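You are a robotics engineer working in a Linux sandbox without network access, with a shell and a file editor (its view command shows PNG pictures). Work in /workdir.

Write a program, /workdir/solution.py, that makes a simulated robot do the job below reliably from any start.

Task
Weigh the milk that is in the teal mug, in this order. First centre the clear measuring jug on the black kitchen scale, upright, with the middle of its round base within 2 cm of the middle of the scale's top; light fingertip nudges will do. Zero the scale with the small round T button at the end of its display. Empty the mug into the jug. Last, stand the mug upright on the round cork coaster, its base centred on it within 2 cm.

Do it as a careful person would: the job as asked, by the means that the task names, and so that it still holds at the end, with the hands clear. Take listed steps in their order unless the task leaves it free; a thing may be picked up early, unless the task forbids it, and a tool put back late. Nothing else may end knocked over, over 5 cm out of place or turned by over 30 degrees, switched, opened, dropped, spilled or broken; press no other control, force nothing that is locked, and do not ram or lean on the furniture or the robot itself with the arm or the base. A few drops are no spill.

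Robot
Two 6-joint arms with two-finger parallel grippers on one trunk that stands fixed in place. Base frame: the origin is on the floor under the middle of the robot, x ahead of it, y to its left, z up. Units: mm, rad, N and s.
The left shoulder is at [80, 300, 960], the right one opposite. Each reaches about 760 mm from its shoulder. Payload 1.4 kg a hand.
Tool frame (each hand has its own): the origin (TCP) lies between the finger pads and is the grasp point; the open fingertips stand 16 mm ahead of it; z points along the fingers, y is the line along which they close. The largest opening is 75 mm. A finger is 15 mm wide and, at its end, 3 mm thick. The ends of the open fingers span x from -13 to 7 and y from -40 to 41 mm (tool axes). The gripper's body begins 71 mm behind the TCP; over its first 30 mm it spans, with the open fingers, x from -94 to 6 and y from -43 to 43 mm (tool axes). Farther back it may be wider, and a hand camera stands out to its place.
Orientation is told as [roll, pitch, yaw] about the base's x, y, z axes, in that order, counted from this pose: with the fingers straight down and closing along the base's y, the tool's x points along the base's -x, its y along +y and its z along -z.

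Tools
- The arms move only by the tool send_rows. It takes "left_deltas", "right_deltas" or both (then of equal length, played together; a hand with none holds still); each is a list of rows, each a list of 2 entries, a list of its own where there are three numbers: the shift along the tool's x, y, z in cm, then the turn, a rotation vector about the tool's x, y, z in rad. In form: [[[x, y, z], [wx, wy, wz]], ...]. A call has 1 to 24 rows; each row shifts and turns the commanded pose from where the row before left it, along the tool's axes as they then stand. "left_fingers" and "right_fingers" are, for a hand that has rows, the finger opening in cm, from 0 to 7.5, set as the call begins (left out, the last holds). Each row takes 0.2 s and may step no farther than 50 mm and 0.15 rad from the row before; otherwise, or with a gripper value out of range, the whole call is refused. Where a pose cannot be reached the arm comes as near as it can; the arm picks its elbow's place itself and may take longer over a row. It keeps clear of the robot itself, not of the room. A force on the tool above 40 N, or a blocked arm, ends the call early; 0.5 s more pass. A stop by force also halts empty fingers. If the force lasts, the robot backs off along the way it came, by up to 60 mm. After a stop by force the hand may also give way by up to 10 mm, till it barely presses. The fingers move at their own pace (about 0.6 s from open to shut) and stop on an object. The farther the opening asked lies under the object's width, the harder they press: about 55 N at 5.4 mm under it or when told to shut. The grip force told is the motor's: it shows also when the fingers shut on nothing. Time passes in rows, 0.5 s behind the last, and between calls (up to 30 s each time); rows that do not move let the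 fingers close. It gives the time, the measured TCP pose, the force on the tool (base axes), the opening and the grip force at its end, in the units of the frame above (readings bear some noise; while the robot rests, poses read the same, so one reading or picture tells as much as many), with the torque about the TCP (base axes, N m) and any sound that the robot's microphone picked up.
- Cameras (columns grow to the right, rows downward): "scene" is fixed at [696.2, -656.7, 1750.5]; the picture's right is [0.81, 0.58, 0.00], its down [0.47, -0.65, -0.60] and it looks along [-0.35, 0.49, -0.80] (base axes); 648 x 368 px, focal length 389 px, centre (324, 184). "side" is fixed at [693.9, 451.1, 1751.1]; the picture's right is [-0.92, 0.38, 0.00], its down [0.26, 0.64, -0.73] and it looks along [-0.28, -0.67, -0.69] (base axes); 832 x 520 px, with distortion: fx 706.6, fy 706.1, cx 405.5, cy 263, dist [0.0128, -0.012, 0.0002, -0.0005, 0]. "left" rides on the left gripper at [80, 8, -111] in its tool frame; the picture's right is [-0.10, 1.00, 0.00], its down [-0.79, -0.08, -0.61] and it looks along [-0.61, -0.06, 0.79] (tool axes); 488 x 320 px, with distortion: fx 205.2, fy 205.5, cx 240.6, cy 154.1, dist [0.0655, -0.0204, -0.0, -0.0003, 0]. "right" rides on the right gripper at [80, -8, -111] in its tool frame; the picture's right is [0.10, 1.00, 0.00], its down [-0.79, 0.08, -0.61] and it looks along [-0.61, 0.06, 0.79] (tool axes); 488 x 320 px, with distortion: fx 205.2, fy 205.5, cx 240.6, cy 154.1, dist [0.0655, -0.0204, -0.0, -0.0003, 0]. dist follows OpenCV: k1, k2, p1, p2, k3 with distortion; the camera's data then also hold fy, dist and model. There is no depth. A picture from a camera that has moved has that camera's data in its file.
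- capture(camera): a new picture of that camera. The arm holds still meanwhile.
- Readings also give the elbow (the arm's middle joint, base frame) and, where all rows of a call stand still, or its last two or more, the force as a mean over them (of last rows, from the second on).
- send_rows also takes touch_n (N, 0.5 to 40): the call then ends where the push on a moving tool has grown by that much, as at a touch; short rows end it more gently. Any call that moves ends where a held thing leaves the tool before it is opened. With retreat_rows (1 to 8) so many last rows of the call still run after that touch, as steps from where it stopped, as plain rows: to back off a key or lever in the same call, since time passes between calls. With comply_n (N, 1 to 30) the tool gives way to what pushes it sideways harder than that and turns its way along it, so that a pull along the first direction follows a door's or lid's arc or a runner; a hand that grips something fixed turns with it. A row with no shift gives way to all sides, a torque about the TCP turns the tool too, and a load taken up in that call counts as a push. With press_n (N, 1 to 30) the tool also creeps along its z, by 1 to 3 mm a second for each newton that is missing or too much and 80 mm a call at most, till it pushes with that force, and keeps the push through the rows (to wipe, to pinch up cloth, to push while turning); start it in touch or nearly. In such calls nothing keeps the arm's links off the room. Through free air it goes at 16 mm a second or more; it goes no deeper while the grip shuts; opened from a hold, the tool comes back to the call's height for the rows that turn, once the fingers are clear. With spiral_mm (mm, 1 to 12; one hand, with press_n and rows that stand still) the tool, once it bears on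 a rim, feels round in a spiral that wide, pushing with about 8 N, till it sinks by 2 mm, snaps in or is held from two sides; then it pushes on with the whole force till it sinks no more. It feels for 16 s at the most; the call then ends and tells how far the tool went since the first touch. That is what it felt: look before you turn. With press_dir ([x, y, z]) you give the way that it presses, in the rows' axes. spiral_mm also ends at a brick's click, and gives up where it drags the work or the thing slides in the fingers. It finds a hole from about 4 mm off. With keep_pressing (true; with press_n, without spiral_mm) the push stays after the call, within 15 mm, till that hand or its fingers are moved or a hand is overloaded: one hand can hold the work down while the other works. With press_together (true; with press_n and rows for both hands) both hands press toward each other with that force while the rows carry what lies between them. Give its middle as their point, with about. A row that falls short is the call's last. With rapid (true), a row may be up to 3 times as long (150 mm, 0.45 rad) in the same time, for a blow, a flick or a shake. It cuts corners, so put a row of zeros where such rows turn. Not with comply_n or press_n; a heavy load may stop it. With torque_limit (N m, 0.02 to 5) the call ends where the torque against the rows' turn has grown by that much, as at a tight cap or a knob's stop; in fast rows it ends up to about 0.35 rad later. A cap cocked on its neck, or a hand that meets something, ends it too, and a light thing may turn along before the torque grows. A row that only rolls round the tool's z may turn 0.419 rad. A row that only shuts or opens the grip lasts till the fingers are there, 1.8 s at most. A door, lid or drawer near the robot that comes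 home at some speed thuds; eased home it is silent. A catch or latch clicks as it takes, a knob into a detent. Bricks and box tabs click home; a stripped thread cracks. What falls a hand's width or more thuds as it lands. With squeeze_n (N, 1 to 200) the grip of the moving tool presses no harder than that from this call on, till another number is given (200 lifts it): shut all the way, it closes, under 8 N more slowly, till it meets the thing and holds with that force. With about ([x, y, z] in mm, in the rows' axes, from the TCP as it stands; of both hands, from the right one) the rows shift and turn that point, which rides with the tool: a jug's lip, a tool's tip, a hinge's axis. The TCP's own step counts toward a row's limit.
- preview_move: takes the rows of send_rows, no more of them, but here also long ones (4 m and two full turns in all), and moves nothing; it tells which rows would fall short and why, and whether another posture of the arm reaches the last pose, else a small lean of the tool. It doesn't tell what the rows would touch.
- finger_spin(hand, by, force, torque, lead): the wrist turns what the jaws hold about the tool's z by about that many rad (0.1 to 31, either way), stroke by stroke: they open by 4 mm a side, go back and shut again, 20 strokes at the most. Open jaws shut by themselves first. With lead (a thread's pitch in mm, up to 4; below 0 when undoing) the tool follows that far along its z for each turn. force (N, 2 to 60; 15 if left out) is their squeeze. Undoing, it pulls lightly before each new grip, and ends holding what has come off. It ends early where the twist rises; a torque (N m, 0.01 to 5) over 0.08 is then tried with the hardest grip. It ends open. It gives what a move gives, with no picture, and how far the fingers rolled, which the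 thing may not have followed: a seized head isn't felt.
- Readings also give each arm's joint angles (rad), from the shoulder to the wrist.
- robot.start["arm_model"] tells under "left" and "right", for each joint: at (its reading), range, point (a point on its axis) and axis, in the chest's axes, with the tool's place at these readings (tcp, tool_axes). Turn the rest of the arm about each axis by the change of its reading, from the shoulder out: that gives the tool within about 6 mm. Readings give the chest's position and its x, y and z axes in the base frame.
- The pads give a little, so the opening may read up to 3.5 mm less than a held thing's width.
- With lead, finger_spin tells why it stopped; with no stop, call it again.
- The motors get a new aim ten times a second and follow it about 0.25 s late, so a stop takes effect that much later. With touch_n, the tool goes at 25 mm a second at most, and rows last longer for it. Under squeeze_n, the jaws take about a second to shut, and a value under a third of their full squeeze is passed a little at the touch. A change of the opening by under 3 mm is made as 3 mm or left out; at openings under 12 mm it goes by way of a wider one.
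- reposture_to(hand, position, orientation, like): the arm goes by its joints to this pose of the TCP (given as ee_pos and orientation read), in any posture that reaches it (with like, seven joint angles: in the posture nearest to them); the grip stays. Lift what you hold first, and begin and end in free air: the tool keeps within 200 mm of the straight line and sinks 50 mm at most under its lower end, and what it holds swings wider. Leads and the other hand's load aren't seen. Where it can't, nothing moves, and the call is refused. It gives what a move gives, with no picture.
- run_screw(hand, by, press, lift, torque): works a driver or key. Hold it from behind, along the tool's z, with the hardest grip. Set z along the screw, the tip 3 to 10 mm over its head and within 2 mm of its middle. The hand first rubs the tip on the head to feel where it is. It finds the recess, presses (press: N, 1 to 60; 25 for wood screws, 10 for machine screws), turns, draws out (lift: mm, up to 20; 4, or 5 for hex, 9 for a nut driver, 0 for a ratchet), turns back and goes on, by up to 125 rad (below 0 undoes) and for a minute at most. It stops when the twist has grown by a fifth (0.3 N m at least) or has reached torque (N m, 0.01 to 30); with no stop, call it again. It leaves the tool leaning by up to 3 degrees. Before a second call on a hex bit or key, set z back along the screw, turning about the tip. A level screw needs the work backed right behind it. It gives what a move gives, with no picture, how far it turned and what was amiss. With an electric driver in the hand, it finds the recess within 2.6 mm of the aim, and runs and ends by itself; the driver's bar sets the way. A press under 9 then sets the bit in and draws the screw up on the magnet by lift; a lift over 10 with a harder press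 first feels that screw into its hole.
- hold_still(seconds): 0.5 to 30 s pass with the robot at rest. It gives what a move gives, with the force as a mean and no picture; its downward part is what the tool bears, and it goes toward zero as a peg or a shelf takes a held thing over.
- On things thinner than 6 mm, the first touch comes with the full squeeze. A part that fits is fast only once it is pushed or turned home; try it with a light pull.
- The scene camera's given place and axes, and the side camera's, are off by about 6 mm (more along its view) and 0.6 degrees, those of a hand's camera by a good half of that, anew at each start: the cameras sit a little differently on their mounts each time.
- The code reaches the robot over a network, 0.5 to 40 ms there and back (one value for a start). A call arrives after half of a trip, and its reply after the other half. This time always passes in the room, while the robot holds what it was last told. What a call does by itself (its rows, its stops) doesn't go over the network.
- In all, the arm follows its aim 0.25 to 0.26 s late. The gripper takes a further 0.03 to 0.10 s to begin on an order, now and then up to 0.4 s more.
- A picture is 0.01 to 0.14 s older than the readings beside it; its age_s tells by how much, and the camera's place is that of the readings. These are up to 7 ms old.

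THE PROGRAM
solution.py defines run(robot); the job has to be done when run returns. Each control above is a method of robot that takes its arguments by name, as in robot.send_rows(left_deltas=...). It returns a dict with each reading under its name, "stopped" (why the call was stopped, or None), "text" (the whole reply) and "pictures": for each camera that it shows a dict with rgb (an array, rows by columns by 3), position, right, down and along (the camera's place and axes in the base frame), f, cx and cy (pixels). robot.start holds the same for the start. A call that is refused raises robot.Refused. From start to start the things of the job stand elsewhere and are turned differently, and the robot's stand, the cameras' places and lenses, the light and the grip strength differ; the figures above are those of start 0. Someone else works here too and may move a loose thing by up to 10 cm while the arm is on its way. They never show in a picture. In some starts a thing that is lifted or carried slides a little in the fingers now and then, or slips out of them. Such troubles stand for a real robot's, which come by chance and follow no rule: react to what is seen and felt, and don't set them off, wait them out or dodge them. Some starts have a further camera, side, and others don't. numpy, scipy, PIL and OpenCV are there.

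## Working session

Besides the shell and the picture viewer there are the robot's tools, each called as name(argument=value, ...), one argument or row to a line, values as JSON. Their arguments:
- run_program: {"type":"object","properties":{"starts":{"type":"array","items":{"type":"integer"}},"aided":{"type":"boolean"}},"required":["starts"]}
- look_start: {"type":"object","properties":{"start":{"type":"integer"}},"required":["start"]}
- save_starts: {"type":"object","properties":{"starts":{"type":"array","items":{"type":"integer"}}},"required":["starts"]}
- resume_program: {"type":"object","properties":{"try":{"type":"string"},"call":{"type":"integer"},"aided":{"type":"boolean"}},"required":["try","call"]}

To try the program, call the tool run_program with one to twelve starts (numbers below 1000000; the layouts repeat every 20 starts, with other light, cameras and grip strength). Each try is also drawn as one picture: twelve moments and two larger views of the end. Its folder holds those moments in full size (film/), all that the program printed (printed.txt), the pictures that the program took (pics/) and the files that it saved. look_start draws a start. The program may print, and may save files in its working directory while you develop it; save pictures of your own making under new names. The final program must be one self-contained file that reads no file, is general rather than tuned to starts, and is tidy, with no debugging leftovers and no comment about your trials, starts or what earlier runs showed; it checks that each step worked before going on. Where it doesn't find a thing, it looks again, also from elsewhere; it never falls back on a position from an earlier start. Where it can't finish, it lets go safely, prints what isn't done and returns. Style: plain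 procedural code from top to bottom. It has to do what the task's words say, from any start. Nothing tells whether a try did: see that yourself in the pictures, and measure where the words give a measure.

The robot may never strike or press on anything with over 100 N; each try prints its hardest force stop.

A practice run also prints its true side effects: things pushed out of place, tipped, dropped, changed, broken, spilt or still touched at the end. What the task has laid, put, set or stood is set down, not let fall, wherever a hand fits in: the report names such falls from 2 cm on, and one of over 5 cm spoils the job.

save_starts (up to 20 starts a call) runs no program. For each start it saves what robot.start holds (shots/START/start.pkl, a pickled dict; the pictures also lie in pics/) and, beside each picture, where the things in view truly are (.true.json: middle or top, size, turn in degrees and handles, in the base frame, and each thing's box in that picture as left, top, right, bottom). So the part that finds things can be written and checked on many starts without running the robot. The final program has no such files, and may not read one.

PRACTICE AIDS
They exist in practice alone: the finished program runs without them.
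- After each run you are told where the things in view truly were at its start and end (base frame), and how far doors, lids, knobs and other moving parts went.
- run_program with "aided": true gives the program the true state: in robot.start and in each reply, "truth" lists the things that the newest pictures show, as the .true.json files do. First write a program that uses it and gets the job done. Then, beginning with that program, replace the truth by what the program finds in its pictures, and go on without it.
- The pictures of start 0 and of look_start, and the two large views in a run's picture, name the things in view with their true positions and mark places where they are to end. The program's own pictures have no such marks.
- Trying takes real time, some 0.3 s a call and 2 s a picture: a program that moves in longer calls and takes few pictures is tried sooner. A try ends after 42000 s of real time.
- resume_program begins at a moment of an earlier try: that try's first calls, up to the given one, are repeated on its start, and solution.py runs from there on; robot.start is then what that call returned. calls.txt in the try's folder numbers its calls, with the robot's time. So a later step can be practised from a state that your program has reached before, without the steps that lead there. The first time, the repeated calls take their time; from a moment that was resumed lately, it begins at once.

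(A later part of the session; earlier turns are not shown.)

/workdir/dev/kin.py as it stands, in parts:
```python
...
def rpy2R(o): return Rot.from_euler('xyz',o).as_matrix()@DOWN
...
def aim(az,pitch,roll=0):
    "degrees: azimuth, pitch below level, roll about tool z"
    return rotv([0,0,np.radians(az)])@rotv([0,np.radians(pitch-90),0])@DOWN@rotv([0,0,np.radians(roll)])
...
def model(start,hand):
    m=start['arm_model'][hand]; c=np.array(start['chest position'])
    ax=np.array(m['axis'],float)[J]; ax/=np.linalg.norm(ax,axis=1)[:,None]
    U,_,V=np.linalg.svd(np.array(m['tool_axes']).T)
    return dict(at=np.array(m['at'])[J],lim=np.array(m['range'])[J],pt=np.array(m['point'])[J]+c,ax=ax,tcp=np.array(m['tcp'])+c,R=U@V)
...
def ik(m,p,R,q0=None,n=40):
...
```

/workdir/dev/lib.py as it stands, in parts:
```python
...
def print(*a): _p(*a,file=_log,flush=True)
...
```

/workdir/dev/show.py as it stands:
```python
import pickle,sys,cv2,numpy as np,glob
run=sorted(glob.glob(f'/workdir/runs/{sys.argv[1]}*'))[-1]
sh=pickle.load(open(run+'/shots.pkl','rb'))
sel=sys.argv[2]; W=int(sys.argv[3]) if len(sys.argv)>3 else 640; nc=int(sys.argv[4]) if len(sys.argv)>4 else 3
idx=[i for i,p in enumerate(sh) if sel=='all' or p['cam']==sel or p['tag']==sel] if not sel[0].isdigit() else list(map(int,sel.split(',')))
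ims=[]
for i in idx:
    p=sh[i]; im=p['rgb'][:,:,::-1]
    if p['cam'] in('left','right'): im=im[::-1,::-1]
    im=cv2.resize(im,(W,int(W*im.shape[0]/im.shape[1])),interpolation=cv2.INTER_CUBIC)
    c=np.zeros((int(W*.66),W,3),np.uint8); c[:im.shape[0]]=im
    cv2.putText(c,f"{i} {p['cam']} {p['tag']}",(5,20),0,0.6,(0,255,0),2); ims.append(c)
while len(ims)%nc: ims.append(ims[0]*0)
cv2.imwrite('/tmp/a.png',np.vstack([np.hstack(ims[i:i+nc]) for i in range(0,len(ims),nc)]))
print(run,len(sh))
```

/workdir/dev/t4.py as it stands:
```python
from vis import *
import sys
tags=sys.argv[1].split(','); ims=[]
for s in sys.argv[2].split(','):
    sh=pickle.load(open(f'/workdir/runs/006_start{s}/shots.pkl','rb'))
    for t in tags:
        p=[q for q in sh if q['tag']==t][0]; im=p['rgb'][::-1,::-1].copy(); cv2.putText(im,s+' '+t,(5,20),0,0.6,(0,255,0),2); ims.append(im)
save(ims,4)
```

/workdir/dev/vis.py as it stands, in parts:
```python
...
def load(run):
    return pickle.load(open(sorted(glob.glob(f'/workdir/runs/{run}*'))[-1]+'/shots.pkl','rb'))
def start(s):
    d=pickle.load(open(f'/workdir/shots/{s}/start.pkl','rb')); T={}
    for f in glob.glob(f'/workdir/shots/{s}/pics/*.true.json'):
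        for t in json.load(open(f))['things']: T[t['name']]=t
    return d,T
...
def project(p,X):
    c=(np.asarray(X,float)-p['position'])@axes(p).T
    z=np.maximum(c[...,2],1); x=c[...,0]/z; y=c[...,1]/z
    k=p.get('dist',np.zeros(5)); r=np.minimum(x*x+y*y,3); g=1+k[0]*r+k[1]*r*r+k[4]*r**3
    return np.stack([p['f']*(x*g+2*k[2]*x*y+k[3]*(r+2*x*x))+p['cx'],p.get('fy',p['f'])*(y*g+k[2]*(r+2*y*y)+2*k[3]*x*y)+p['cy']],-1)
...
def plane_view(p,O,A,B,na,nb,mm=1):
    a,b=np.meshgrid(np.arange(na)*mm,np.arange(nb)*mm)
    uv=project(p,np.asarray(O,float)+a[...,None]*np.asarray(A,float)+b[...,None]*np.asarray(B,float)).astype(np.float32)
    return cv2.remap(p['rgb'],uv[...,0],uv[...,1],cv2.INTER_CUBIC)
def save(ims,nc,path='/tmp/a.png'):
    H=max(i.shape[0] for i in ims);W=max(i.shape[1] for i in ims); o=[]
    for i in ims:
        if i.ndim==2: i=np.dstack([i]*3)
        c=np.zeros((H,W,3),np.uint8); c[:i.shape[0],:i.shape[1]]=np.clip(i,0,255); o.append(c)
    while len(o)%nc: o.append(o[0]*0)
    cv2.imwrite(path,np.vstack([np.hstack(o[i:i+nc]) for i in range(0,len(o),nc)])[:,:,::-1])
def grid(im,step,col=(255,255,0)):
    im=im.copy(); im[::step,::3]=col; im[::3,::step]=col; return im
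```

View /workdir/start0/pics/000_side.png

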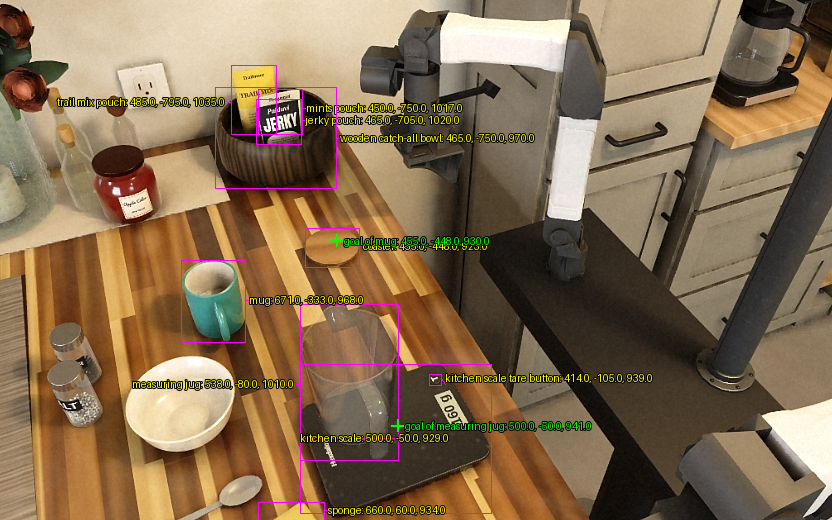

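View /workdir/start0/pics/000_scene.png

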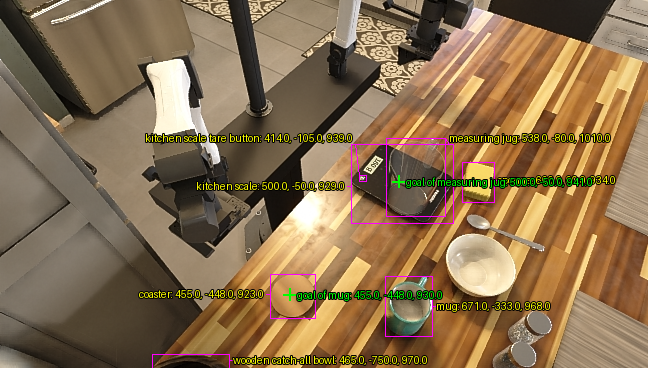

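```bash
cd /workdir/dev; cat > t6.py <<'E'
from vis import *
for s in range(20):
    d,T=start(s)
    g=lambda n:np.array(T[n].get('centre',[0,0,0]))[:2] if n in T else None
    print(s,'sc',g('kitchen scale'),'jug',g('measuring jug'),'mug',g('mug'),'co',g('coaster'),'L',d['left_ee_pos'],'R',d['right_ee_pos'])
d,T=start(0)
for n,t in T.items(): print(t)
print(d.keys()); print(d['arm_model']['right'])
E
python t6.py; python t4.py R6,R4,R5,R3 0,2,8
```

```text
0 sc [500. -50.] jug [538. -80.] mug [ 671. -333.] co [ 455. -448.] L [306.7, 300.0, 1032.5] R [237.0, -463.3, 1034.5]
1 sc [500. -50.] jug [538. -80.] mug [ 516. -273.] co [ 478. -481.] L [306.3, 300.6, 1033.0] R [236.7, -462.9, 1034.7]
2 sc [500. -50.] jug [538. -80.] mug [ 573. -248.] co [ 478. -478.] L [306.7, 299.9, 1033.2] R [238.0, -464.1, 1035.0]
3 sc [ 550. -100.] jug [ 588. -130.] mug [ 533. -301.] co [ 434. -539.] L [305.6, 301.2, 884.7] R [305.4, -300.2, 884.0]
4 sc [500. -50.] jug [538. -80.] mug [ 635. -369.] co [ 473. -458.] L [306.0, 300.6, 1033.0] R [237.0, -462.5, 1034.4]
5 sc [ 500. -150.] jug [ 538. -180.] mug [ 535. -419.] co [ 379. -484.] L [236.2, 462.8, 1034.6] R [236.9, -462.9, 1034.5]
6 sc [650.   0.] jug [688. -30.] mug [ 630. -314.] co [ 509. -360.] L [396.8, 299.7, 885.4] R [305.4, -298.0, 884.6]
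7 sc [600. -50.] jug [638. -80.] mug [ 554. -281.] co [ 688. -449.] L [308.2, 302.8, 886.0] R [306.9, -298.2, 884.6]
8 sc [500.   0.] jug [538. -30.] mug [ 598. -197.] co [ 483. -403.] L [306.3, 300.0, 1033.0] R [236.8, -462.1, 1034.5]
9 sc [500. -50.] jug [538. -80.] mug [ 554. -266.] co [ 511. -451.] L [306.4, 301.0, 1033.1] R [236.9, -462.5, 1034.3]
10 sc [650.   0.] jug [688. -30.] mug [ 700. -359.] co [ 523. -317.] L [393.3, 299.6, 887.1] R [397.1, -297.4, 885.0]
11 sc [500. -50.] jug [538. -80.] mug [ 614. -324.] co [ 509. -286.] L [306.3, 300.3, 1033.3] R [237.1, -463.1, 1034.6]
12 sc [500. -50.] jug [538. -80.] mug [ 536. -385.] co [ 464. -541.] L [306.3, 300.6, 1033.3] R [237.4, -463.1, 1034.6]
13 sc [500. -50.] jug [538. -80.] mug [ 655. -327.] co [ 516. -420.] L [305.7, 300.2, 1033.1] R [237.0, -463.4, 1034.5]
14 sc [500. -50.] jug [538. -80.] mug [ 603. -310.] co [ 499. -453.] L [303.2, 299.9, 1033.0] R [236.8, -463.4, 1034.8]
15 sc [ 500. -150.] jug [ 538. -180.] mug [ 540. -464.] co [ 396. -468.] L [305.1, 300.0, 1033.2] R [236.8, -462.9, 1034.1]
16 sc [500.   0.] jug [538. -30.] mug [ 536. -258.] co [ 538. -434.] L [306.0, 300.9, 1033.5] R [237.0, -463.4, 1034.6]
17 sc [500. -50.] jug [538. -80.] mug [ 598. -307.] co [ 580. -496.] L [304.9, 300.0, 1033.3] R [236.5, -462.9, 1034.4]
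18 sc [550. -50.] jug [588. -80.] mug [ 539. -274.] co [ 477. -454.] L [309.4, 300.6, 886.5] R [305.8, -300.0, 884.2]
19 sc [500. -50.] jug [538. -80.] mug [ 532. -267.] co [ 550. -430.] L [305.9, 301.1, 1032.5] R [236.4, -462.4, 1034.3]
{'name': 'measuring jug', 'centre': [538.0, -80.0, 1010.0], 'size': [173.0, 120.0, 145.0], 'yaw': 90.0, 'tilt': 0, 'foot_top_z': [938.0, 1083.0], 'handles': [[538.0, 0.0, 1018.0]], 'box': [-20, 228, 65, 325]}
{'name': 'kitchen scale', 'centre': [500.0, -50.0, 929.0], 'size': [170.0, 220.0, 18.0], 'yaw': -90.0, 'tilt': 0, 'foot_top_z': [920.0, 938.0], 'box': [-19, 172, 101, 268]}
{'name': 'kitchen scale tare button', 'centre': [414.0, -105.0, 939.0], 'handles': [[414.0, -105.0, 941.0]], 'moves': 'slides', 'axis': [0.0, 0.0, -1.0], 'now': -0.0, 'shut_open': [0.0, 2.0]}
{'name': 'mug', 'centre': [671.0, -333.0, 968.0], 'size': [117.0, 78.0, 95.0], 'yaw': 90.0, 'tilt': 0, 'foot_top_z': [920.0, 1015.0], 'handles': [[671.0, -282.0, 974.0]]}
{'name': 'coaster', 'centre': [455.0, -448.0, 923.0], 'size': [96.0, 96.0, 7.0], 'yaw': -10.0, 'tilt': 0, 'foot_top_z': [920.0, 927.0]}
{'name': 'jerky pouch', 'centre': [465.0, -705.0, 1020.0], 'size': [80.0, 37.0, 100.0], 'yaw': -180.0, 'tilt': 0, 'foot_top_z': [970.0, 1070.0]}
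{'name': 'mints pouch', 'centre': [450.0, -750.0, 1017.0], 'size': [80.0, 32.0, 95.0], 'yaw': -180.0, 'tilt': 0, 'foot_top_z': [970.0, 1065.0]}
{'name': 'wooden catch-all bowl', 'centre': [465.0, -750.0, 970.0], 'size': [232.0, 232.0, 100.0], 'yaw': 90.0, 'tilt': 0, 'foot_top_z': [920.0, 1020.0]}
{'name': 'baking cabinet drawer', 'centre': [582.0, 385.0, 774.0], 'handles': [[358.0, 385.0, 804.0]], 'moves': 'slides', 'axis': [-1.0, 0.0, 0.0], 'now': 0.0, 'shut_open': [0.0, 385.0]}
{'name': 'trail mix pouch', 'centre': [485.0, -795.0, 1035.0], 'size': [80.0, 37.0, 130.0], 'yaw': -180.0, 'tilt': 0, 'foot_top_z': [970.0, 1100.0]}
{'name': 'linen cabinet top drawer', 'centre': [582.0, -460.0, 774.0], 'handles': [[358.0, -460.0, 804.0]], 'moves': 'slides', 'axis': [-1.0, 0.0, 0.0], 'now': 0.0, 'shut_open': [0.0, 385.0]}
{'name': 'sponge', 'centre': [660.0, 60.0, 934.0], 'corners': [[618.0, 98.0, 932.0], [643.0, 6.0, 936.0], [702.0, 22.0, 936.0], [677.0, 114.0, 936.0]], 'top_z': 948.0, 'box': [105, 271, 128, 291]}
dict_keys(['stopped', 'text', 'clock', 'left_ee_pos', 'left_orientation', 'left_contact_force', 'left_wrist_torque', 'left_finger_gap', 'left_grip_force', 'left_joint angles', 'left_elbow', 'right_ee_pos', 'right_orientation', 'right_contact_force', 'right_wrist_torque', 'right_finger_gap', 'right_grip_force', 'right_joint angles', 'right_elbow', 'chest position', 'chest axes', 'pictures', 'arm_model'])
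{'at': [-0.63233, 0.02356, 0.0, 1.58424, 1.52751, 1.5783, -0.62675], 'range': [[-2.58309, 3.01942], [-1.53589, 2.05949], [0.0, 0.0], [0.03491, 3.05433], [-1.53589, 1.53589], [0.03491, 3.10669], [-2.05949, 2.05949]], 'point': [[60.0, -300.0, -40.9], [76.1, -311.8, 0.0], [76.1, -311.8, 0.0], [81.2, -315.5, 263.9], [280.4, -461.5, 314.8], [312.7, -485.1, 241.1], [280.8, -462.1, 205.5]], 'axis': [[0.0, 0.0, 1.0], [0.591, 0.8067, 0.0], [0.0, 0.0, 0.0], [0.591, 0.8067, 0.0], [0.591, 0.8067, 0.0], [-0.8067, 0.591, -0.0064], [0.0007, -0.0098, -1.0]], 'slides': [False, False, False, False, False, False, False], 'tcp': [236.9, -463.2, 74.5], 'tool_axes': [[-1.0, 0.0056, -0.0008], [0.0056, 0.9999, -0.0098], [0.0007, -0.0098, -1.0]]}
```

View /tmp/a.png

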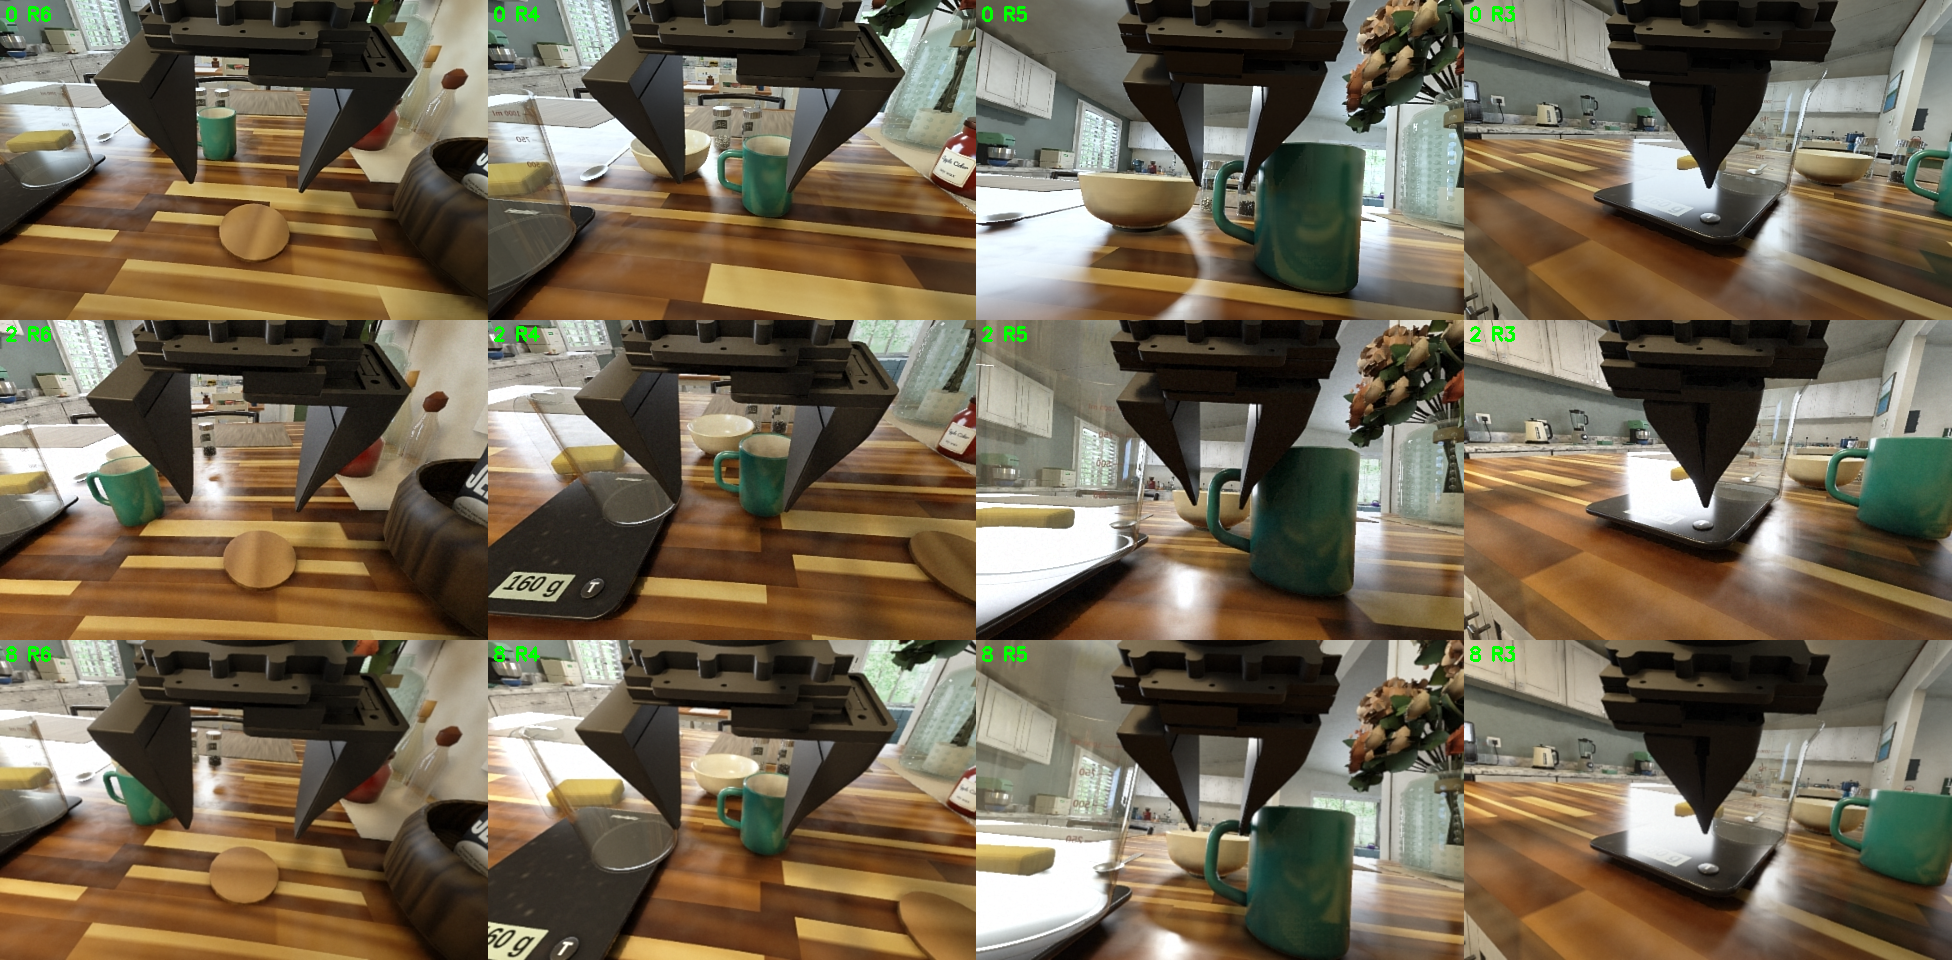

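```bash
cd /workdir/dev; python t4.py L1,L2,L3,R2 0,5,6,19; cp /tmp/a.png /tmp/b.png; python show.py 005 all 500 4; python t3.py
```

```text
/workdir/runs/005_start14 10
[650, 0] 25 [(0.41, 50, 105), (0.37, 10, -105), (0.35, 0, -105), (0.33, 40, 105), (0.27, 20, -105), (0.24, 30, 105)] phi90: [(0.12, 10, -90), (0.1, 40, 90), (0.08, 20, -90)]
[650, 0] 32 [(0.32, 40, 105), (0.31, 10, -105), (0.26, 20, -105), (0.23, 30, 105), (0.2, 50, 120), (0.18, 10, -120)] phi90: [(-1.0, 70, 90), (-1.0, 70, -90), (-1.0, 60, 90)]
[650, 0] 38 [(0.21, 20, -120), (0.2, 30, 120), (0.18, 30, -120), (0.17, 20, 120), (0.15, 40, -120), (0.14, 10, 120)] phi90: [(-1.0, 70, 90), (-1.0, 70, -90), (-1.0, 60, 90)]
[600, -50] 25 [(0.44, 10, -60), (0.44, 40, 60), (0.24, 20, -105), (0.24, 30, 105), (0.24, 10, -105), (0.24, 40, 105)] phi90: [(0.2, 60, 90), (0.2, -10, -90), (0.15, 50, 90)]
[600, -50] 32 [(0.24, 0, -105), (0.24, 10, -105), (0.24, 40, 105), (0.24, 50, 105), (0.23, 30, 105), (0.23, 20, -105)] phi90: [(0.2, 60, 90), (0.2, -10, -90), (0.15, 50, 90)]
[600, -50] 38 [(0.27, -10, -105), (0.27, 60, 105), (0.27, 0, -105), (0.27, 50, 105), (0.26, 40, 105), (0.26, 10, -105)] phi90: [(0.14, 50, 90), (0.14, 0, -90), (0.08, 40, 90)]
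[500, -50] 25 [(0.4, 10, -60), (0.38, 50, 60), (0.33, 40, 60), (0.32, 20, -60), (0.29, -20, -90), (0.24, 20, 75)] phi90: [(0.29, -20, -90), (0.23, 70, 90), (0.23, -10, -90)]
[500, -50] 32 [(0.36, 10, -60), (0.35, 50, 60), (0.3, -20, -90), (0.24, 70, 90), (0.23, -10, -90), (0.22, 40, 60)] phi90: [(0.3, -20, -90), (0.24, 70, 90), (0.23, -10, -90)]
[500, -50] 38 [(0.3, -20, -90), (0.28, 10, -60), (0.27, 50, 60), (0.24, 70, 90), (0.23, -10, -90), (0.18, 60, 90)] phi90: [(0.3, -20, -90), (0.24, 70, 90), (0.23, -10, -90)]
[500, -150] 25 [(0.43, 0, -60), (0.41, 40, 60), (0.32, 70, 90), (0.31, 30, 60), (0.28, 10, -60), (0.25, -10, -60)] phi90: [(0.32, 70, 90), (0.25, 60, 90), (0.23, -20, -90)]
[500, -150] 32 [(0.36, 40, 60), (0.32, 0, -60), (0.32, 70, 90), (0.25, 60, 90), (0.23, -20, -90), (0.2, -10, -60)] phi90: [(0.32, 70, 90), (0.25, 60, 90), (0.23, -20, -90)]
[500, -150] 38 [(0.32, 70, 90), (0.28, 40, 60), (0.25, 60, 90), (0.23, 0, -60), (0.23, -20, -90), (0.18, 50, 90)] phi90: [(0.32, 70, 90), (0.25, 60, 90), (0.23, -20, -90)]
[500, 0] 25 [(0.43, 50, 60), (0.4, 20, -60), (0.29, 10, -60), (0.28, -20, -90), (0.28, 40, 60), (0.27, 30, -60)] phi90: [(0.28, -20, -90), (0.25, -10, -90), (0.21, 70, 90)]
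[500, 0] 32 [(0.31, 50, 60), (0.29, 20, -60), (0.26, -10, -90), (0.24, 10, -60), (0.22, 60, 60), (0.21, 70, 90)] phi90: [(0.26, -10, -90), (0.21, 70, 90), (0.2, 0, -90)]
[500, 0] 38 [(0.26, -10, -90), (0.22, 50, 60), (0.21, 70, 90), (0.2, 20, -60), (0.2, 0, -90), (0.17, 10, -60)] phi90: [(0.26, -10, -90), (0.21, 70, 90), (0.2, 0, -90)]
```

View /tmp/b.png

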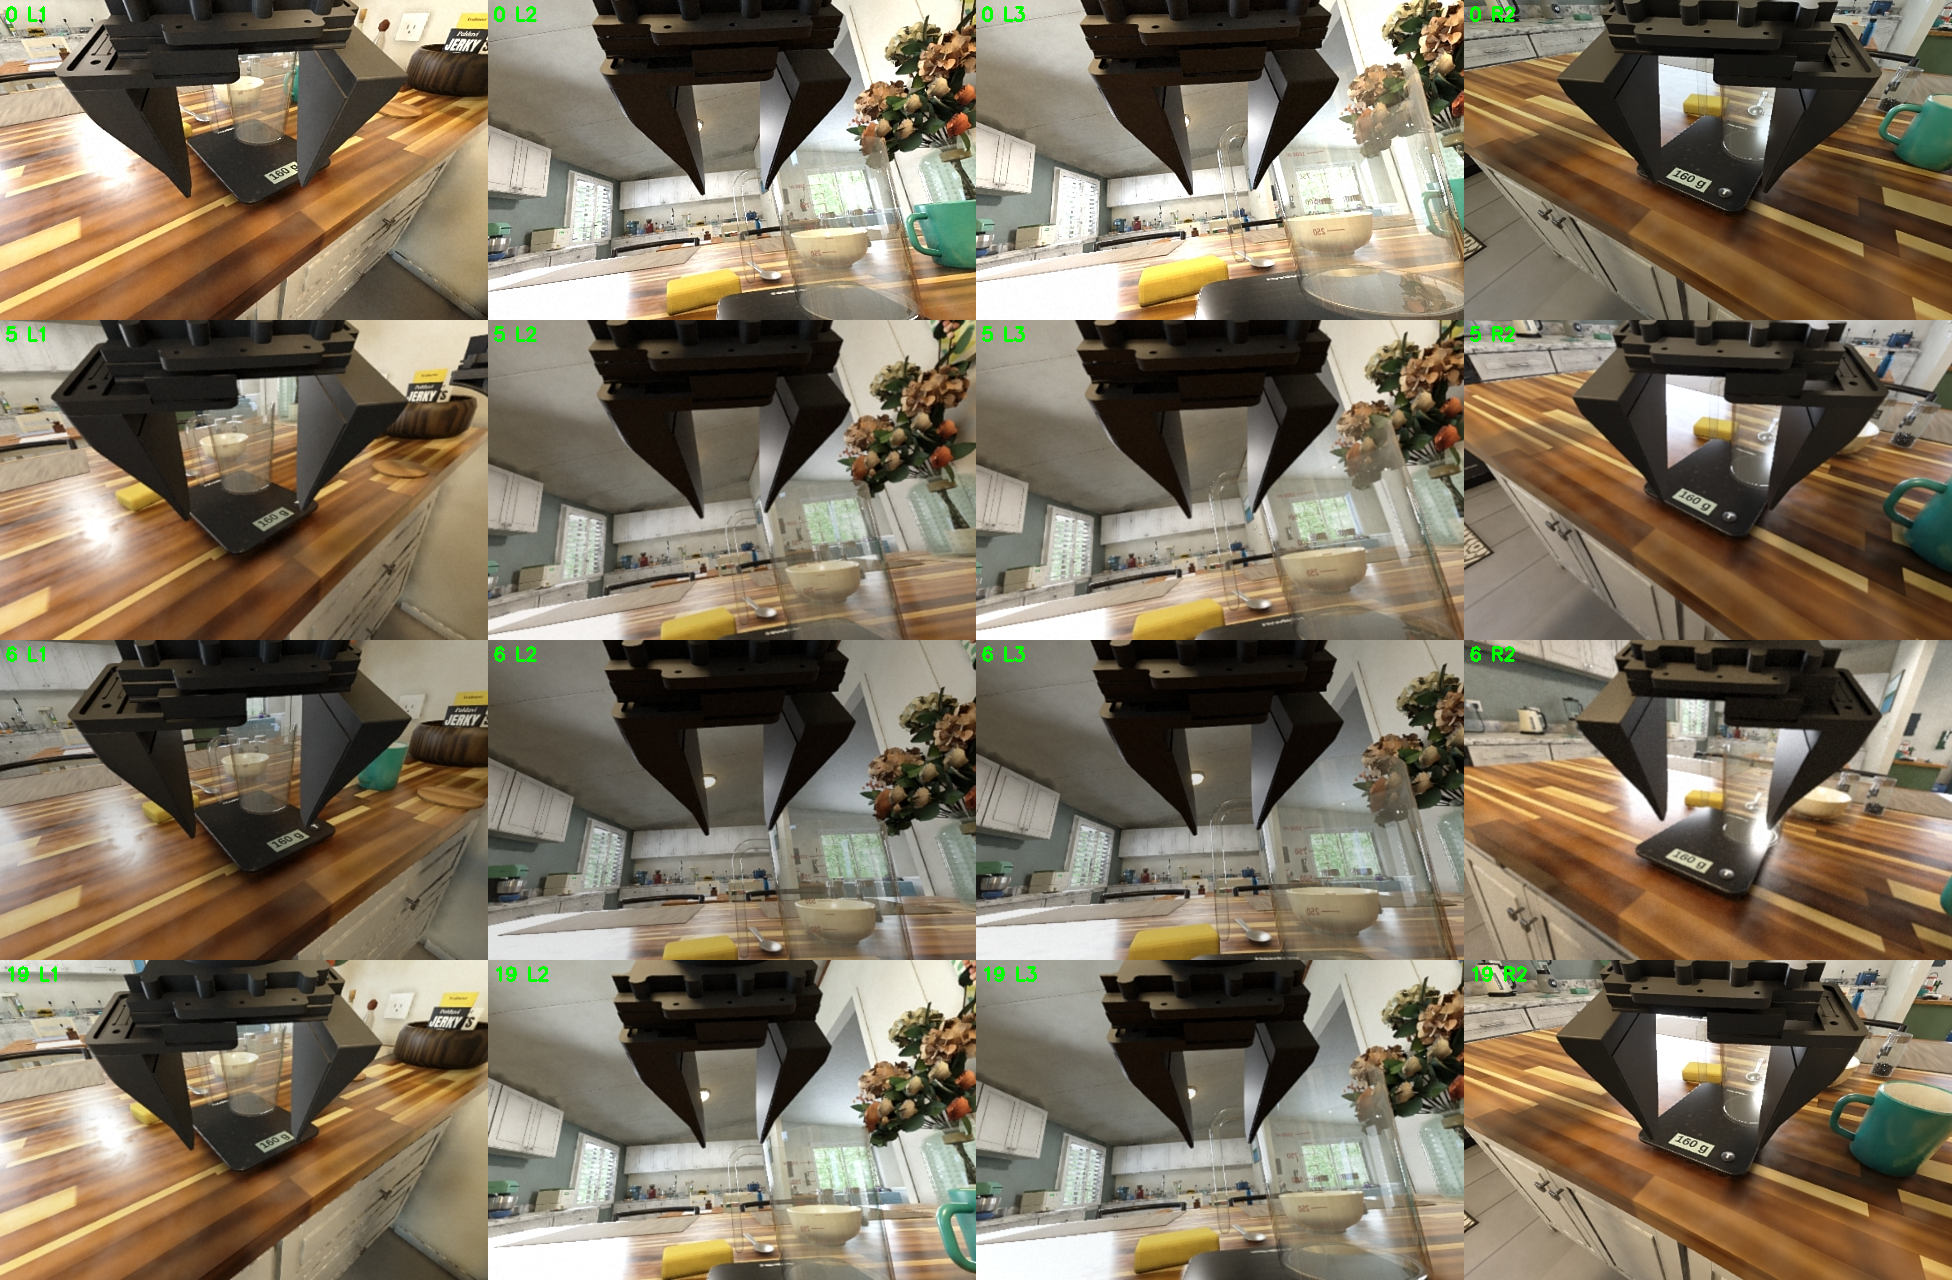

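View /tmp/a.png

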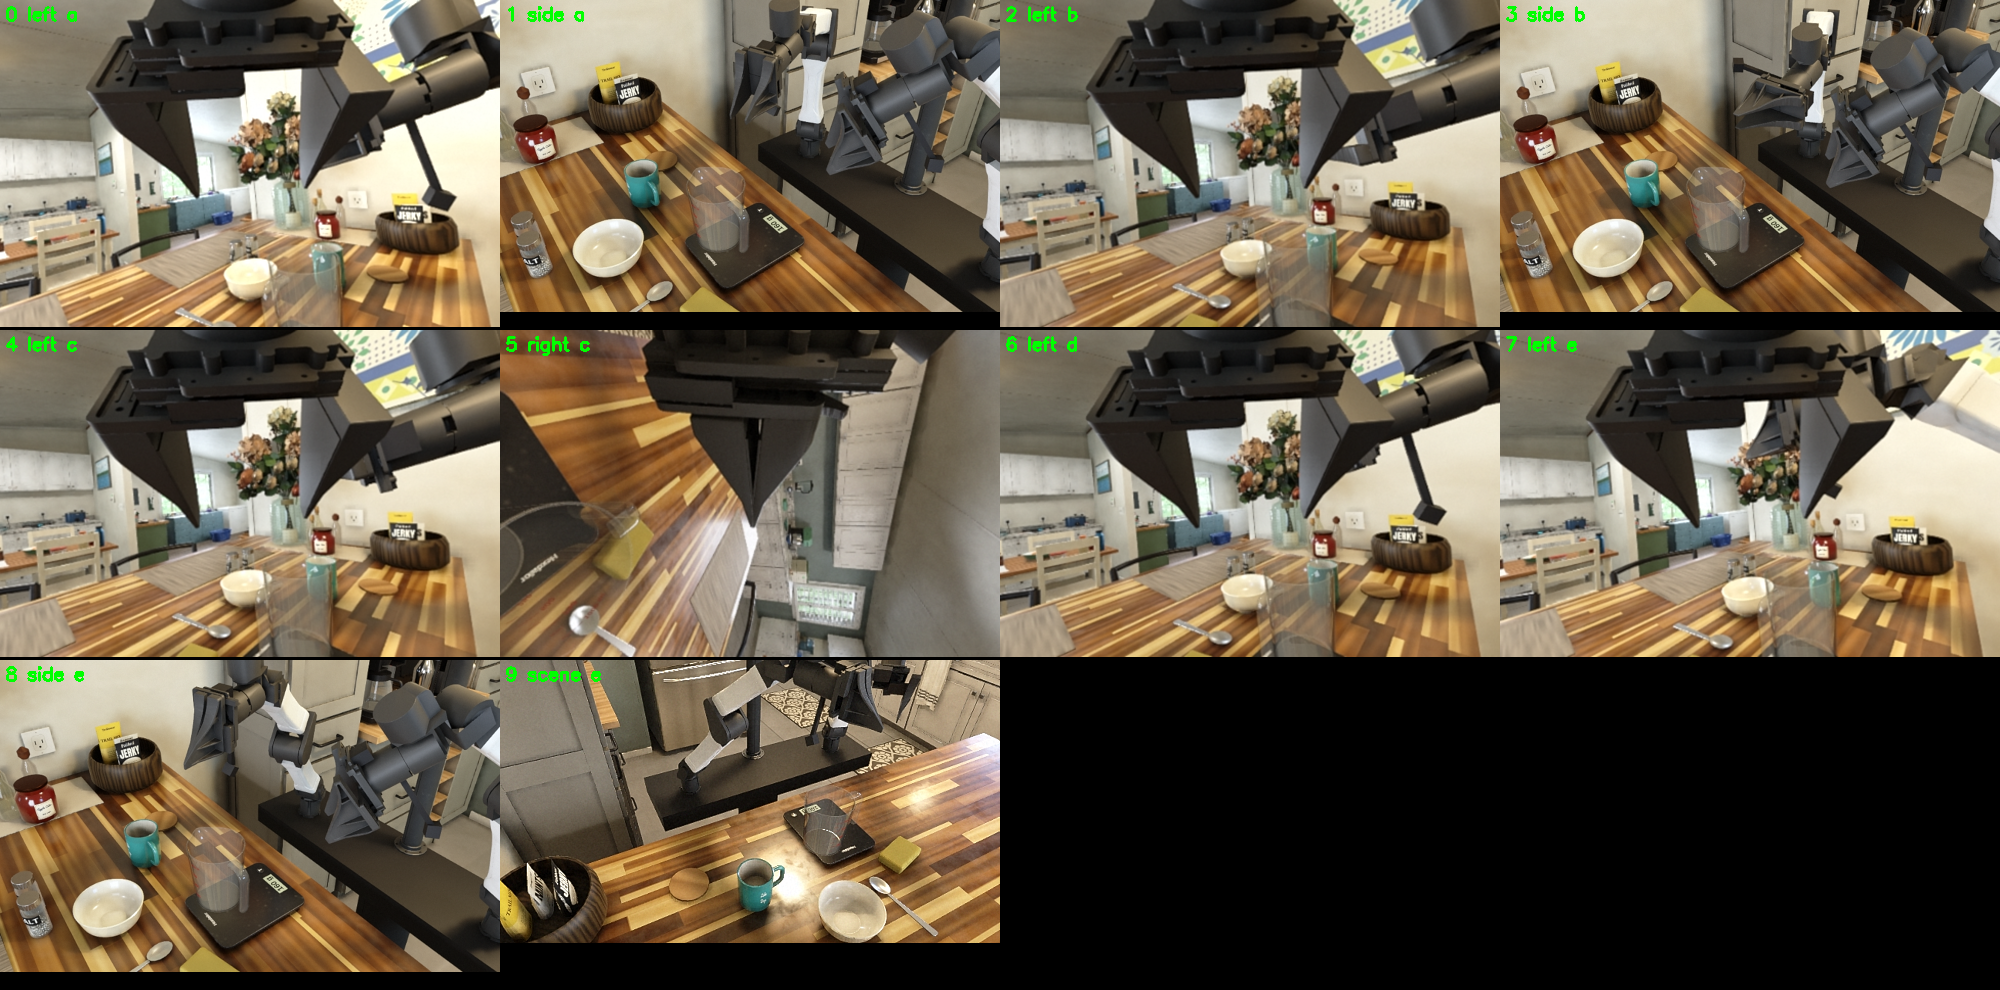

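```bash
cd /workdir/dev; cat > t7.py <<'E'
from vis import *
d,T=start(0); L=model(d,'left'); Rm=model(d,'right')
def ok(m,p,R):
    q,e,mg=ik(m,np.array(p,float),R); return e<1 and mg>0.06 and q[2]>0.3
print('jug handle: feasible pitches per az')
for sc in ([500,0],[500,-50],[500,-150],[550,-100],[600,-50],[650,0]):
    H=np.r_[sc[0]+38,sc[1]+50,1020]
    print(sc,[(az,[b for b in (15,20,25,30,35,40,45,50) if ok(L,H,aim(az,b)) and ok(L,H+[-38,48,0],aim(az,b))]) for az in (0,-30,-50,-70,-90)])
print('mug hook')
for s in (1,5,8,10,0,15,6):
    d,T=start(s); M=np.array(T['mug']['centre'])-[0,19.5,0]
    print(s,M[:2],[b for b in (25,30,35,40,45,50,55,60,65,70) if ok(Rm,[M[0]+20+33/np.tan(np.radians(b))-10,M[1]+64,985],aim(0,b))],
     'pinch az',[a for a in range(-60,70,10) if ok(Rm,[M[0]-60*np.cos(np.radians(a)),M[1]-60*np.sin(np.radians(a)),970],aim(a,32))])
E
python t7.py
```

```text
jug handle: feasible pitches per az
[500, 0] [(0, [15, 20, 25, 30, 35, 40, 45, 50]), (-30, [15, 20, 25, 30, 35, 40, 45, 50]), (-50, [15, 20, 25, 30, 35, 40, 45, 50]), (-70, [15, 20, 25, 30, 35, 40, 45, 50]), (-90, [15, 20, 25, 30])]
[500, -50] [(0, [15, 20, 25, 30, 35, 40, 45]), (-30, [15, 20, 25, 30, 35, 40, 45, 50]), (-50, [15, 20, 25, 30, 35, 40, 45, 50]), (-70, [15, 20, 25, 30, 35, 40, 45]), (-90, [15, 20, 25, 30])]
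[500, -150] [(0, [15, 20, 25, 30]), (-30, [15, 20, 25, 30, 35, 40]), (-50, [15, 20, 25, 30, 35, 40]), (-70, [15, 20, 25, 30, 35]), (-90, [15, 20])]
[550, -100] [(0, [15, 20, 25, 30]), (-30, [15, 20, 25, 30, 35]), (-50, [15, 20, 25, 30, 35]), (-70, [15, 20, 25, 30]), (-90, [])]
[600, -50] [(0, [15, 20, 25, 30]), (-30, [15, 20, 25, 30, 35]), (-50, [15, 20, 25, 30]), (-70, [15, 20]), (-90, [])]
[650, 0] [(0, [15, 20, 25]), (-30, [15, 20, 25]), (-50, [15, 20]), (-70, []), (-90, [])]
mug hook
1 [ 516.  -292.5] [25, 30, 35, 40, 45, 50, 55, 60, 65, 70] pinch az [-60, -50, -40, -30, -20, -10, 0, 10, 20, 30, 40, 50, 60]
5 [ 535.  -438.5] [25, 30, 35, 40, 45, 50, 55, 60, 65] pinch az [-60, -50, -40, -30, -20, -10, 0, 10, 20, 30, 40, 50]
8 [ 598.  -216.5] [25, 30, 35, 40, 45, 50] pinch az [-50, -40, -30, -20, -10, 0, 10, 20, 30, 40, 50, 60]
10 [ 700.  -378.5] [] pinch az [-50, -40, -30, -20, -10, 0, 10, 20, 30, 40]
0 [ 671.  -352.5] [25, 30] pinch az [-50, -40, -30, -20, -10, 0, 10, 20, 30, 40]
15 [ 540.  -483.5] [25, 30, 35, 40, 45, 50, 55, 60, 65] pinch az [-60, -50, -40, -30, -20, -10, 0, 10, 20, 30, 40]
6 [ 630.  -333.5] [25, 30, 35, 40, 45] pinch az [-60, -50, -40, -30, -20, -10, 0, 10, 20, 30, 40, 50]
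```

```bash
cd /workdir/dev; cat > t8.py <<'E'
from vis import *
ims=[]
for s,t in ((0,'L1'),(19,'R2'),(2,'R4'),(6,'R2'),(5,'L1'),(8,'R3')):
    sh=load(f'006_start{s}' if s not in(1,) else '006_start1'); sh=pickle.load(open(f'/workdir/runs/006_start{s}/shots.pkl','rb'))
    p=[q for q in sh if q['tag']==t][0]; im=p['rgb'][::-1,::-1]
    c=project(p,np.array(p['truth']['kitchen scale']['centre'])+[-30,0,0]); c=np.array([487,319])-c
    x=int(np.clip(c[0]-100,0,288)); y=int(np.clip(c[1]-75,0,170))
    im=im[y:y+150,x:x+200]; im=(255*(im/255.)**0.7).astype(np.uint8)
    ims.append(cv2.resize(im,None,fx=3.2,fy=3.2,interpolation=cv2.INTER_CUBIC))
save(ims,3)
E
python t8.py
```

```text
(no output)
```

View /tmp/a.png

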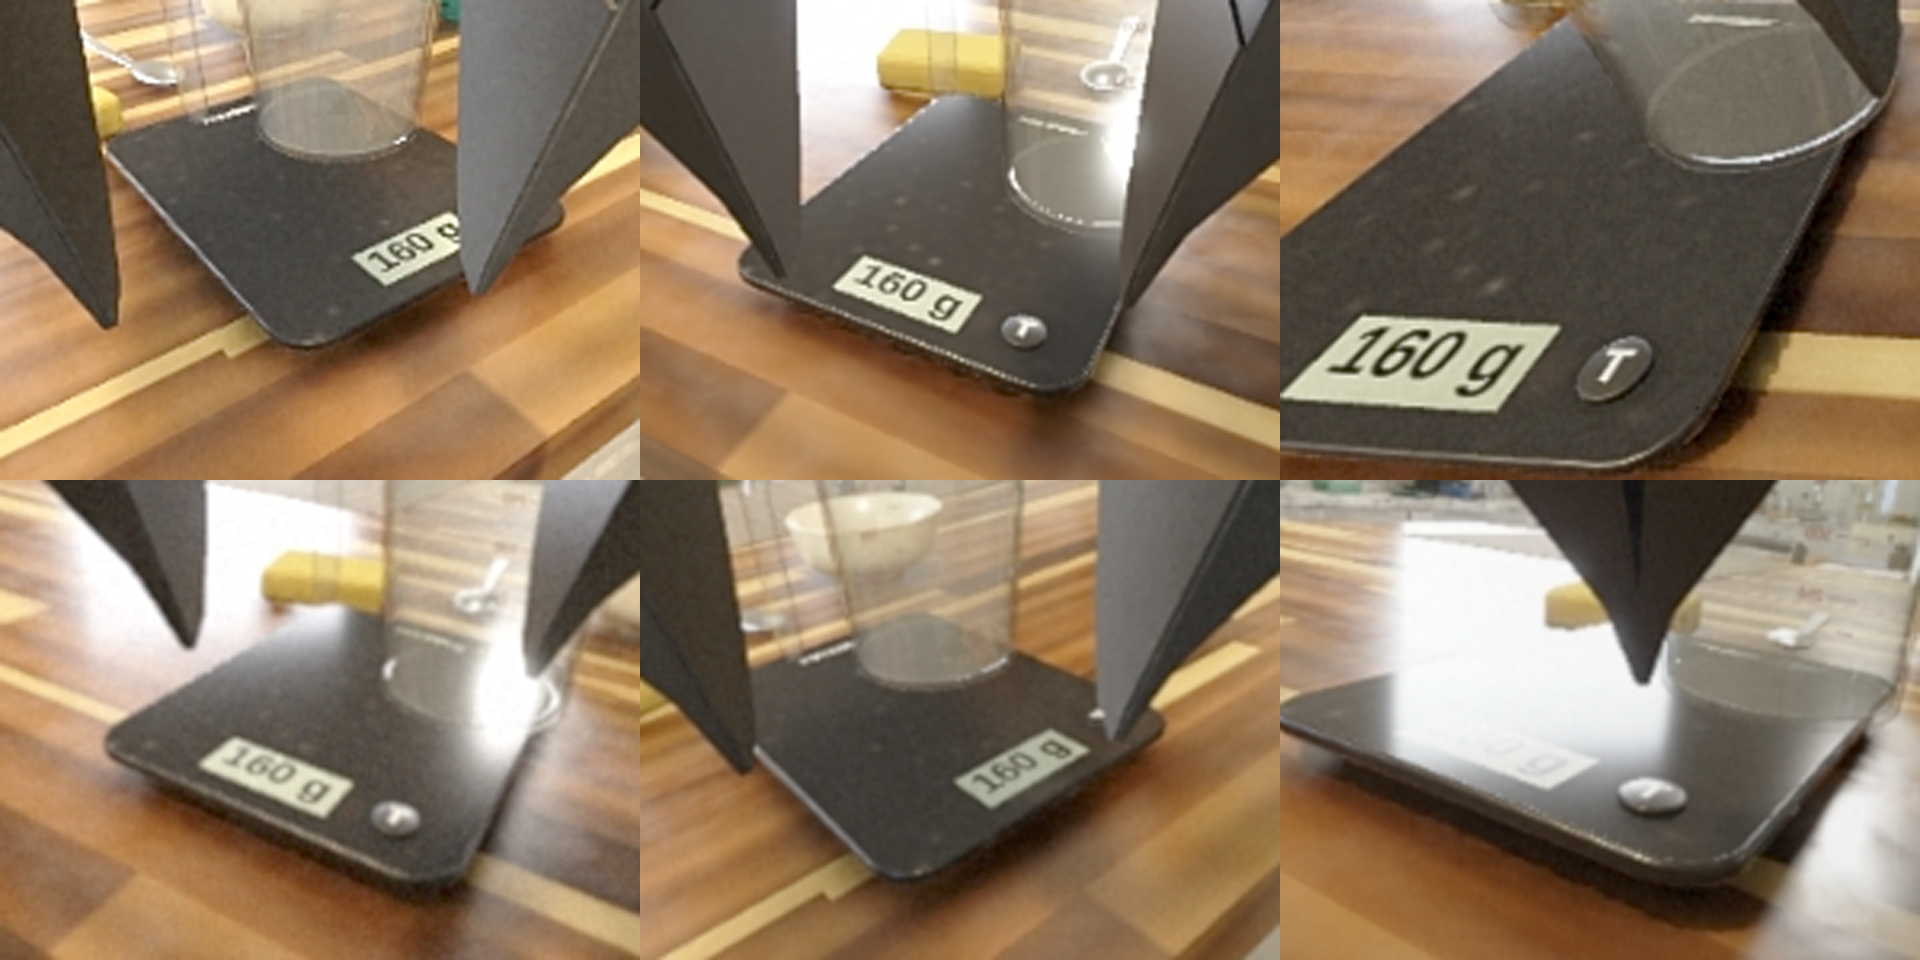

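```bash
cd /workdir/dev; cat > t9.py <<'E'
from vis import *
# mean pictures of the gripper per start, projected on the finger's lower face plane x=7
def toolcam(p):
    h=p['cam']; P=np.array(p['read'][h+'_ee_pos']); R=rpy2R(p['read'][h+'_orientation'])
    q=dict(p); q['position']=R.T@(np.array(p['position'])-P)
    for k in('right','down','along'): q[k]=R.T@np.array(p[k])
    return q
ims=[]
for s in (0,2,8,19):
    sh=pickle.load(open(f'/workdir/runs/006_start{s}/shots.pkl','rb'))
    for t in ('L1','R6','R3'):
        q=toolcam([p for p in sh if p['tag']==t][0]); print(s,t,q['position'],q['along'],q['f'],q['cx'],q['cy'],q['read'][q['cam']+'_finger_gap'])
        im=plane_view(q,[7,-80,-80],[0,1,0],[0,0,1],640,440,0.25); im=(255*(im/255.)**0.6).astype(np.uint8)
        ims.append(grid(im,40))
save(ims,3)
E
python t9.py
```

```text
0 L1 [  80.05    7.84 -112.75] [-0.61 -0.06  0.79] 205.2 240.6 154.1 75.0
0 R6 [  80.22   -7.87 -111.2 ] [-0.61  0.06  0.79] 205.2 240.6 154.1 74.5
0 R3 [  80.06   -7.73 -110.87] [-0.61  0.06  0.79] 205.2 240.6 154.1 0.0
2 L1 [  79.85    8.16 -112.55] [-0.61 -0.06  0.79] 205.2 240.6 154.1 75.1
2 R6 [  80.23   -8.12 -110.88] [-0.61  0.06  0.79] 205.2 240.6 154.1 75.1
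2 R3 [  79.89   -8.14 -110.76] [-0.61  0.06  0.79] 205.2 240.6 154.1 0.0
8 L1 [  79.53    7.9  -112.07] [-0.61 -0.06  0.79] 205.2 240.6 154.1 75.1
8 R6 [  80.51   -7.87 -111.07] [-0.61  0.06  0.79] 205.2 240.6 154.1 74.8
8 R3 [  80.64   -7.97 -111.18] [-0.61  0.06  0.79] 205.2 240.6 154.1 0.0
19 L1 [  79.75    8.24 -112.8 ] [-0.61 -0.06  0.79] 205.2 240.6 154.1 74.9
19 R6 [  79.81   -8.33 -111.14] [-0.61  0.06  0.79] 205.2 240.6 154.1 74.9
19 R3 [  80.29   -8.16 -111.09] [-0.61  0.06  0.79] 205.2 240.6 154.1 0.0
```

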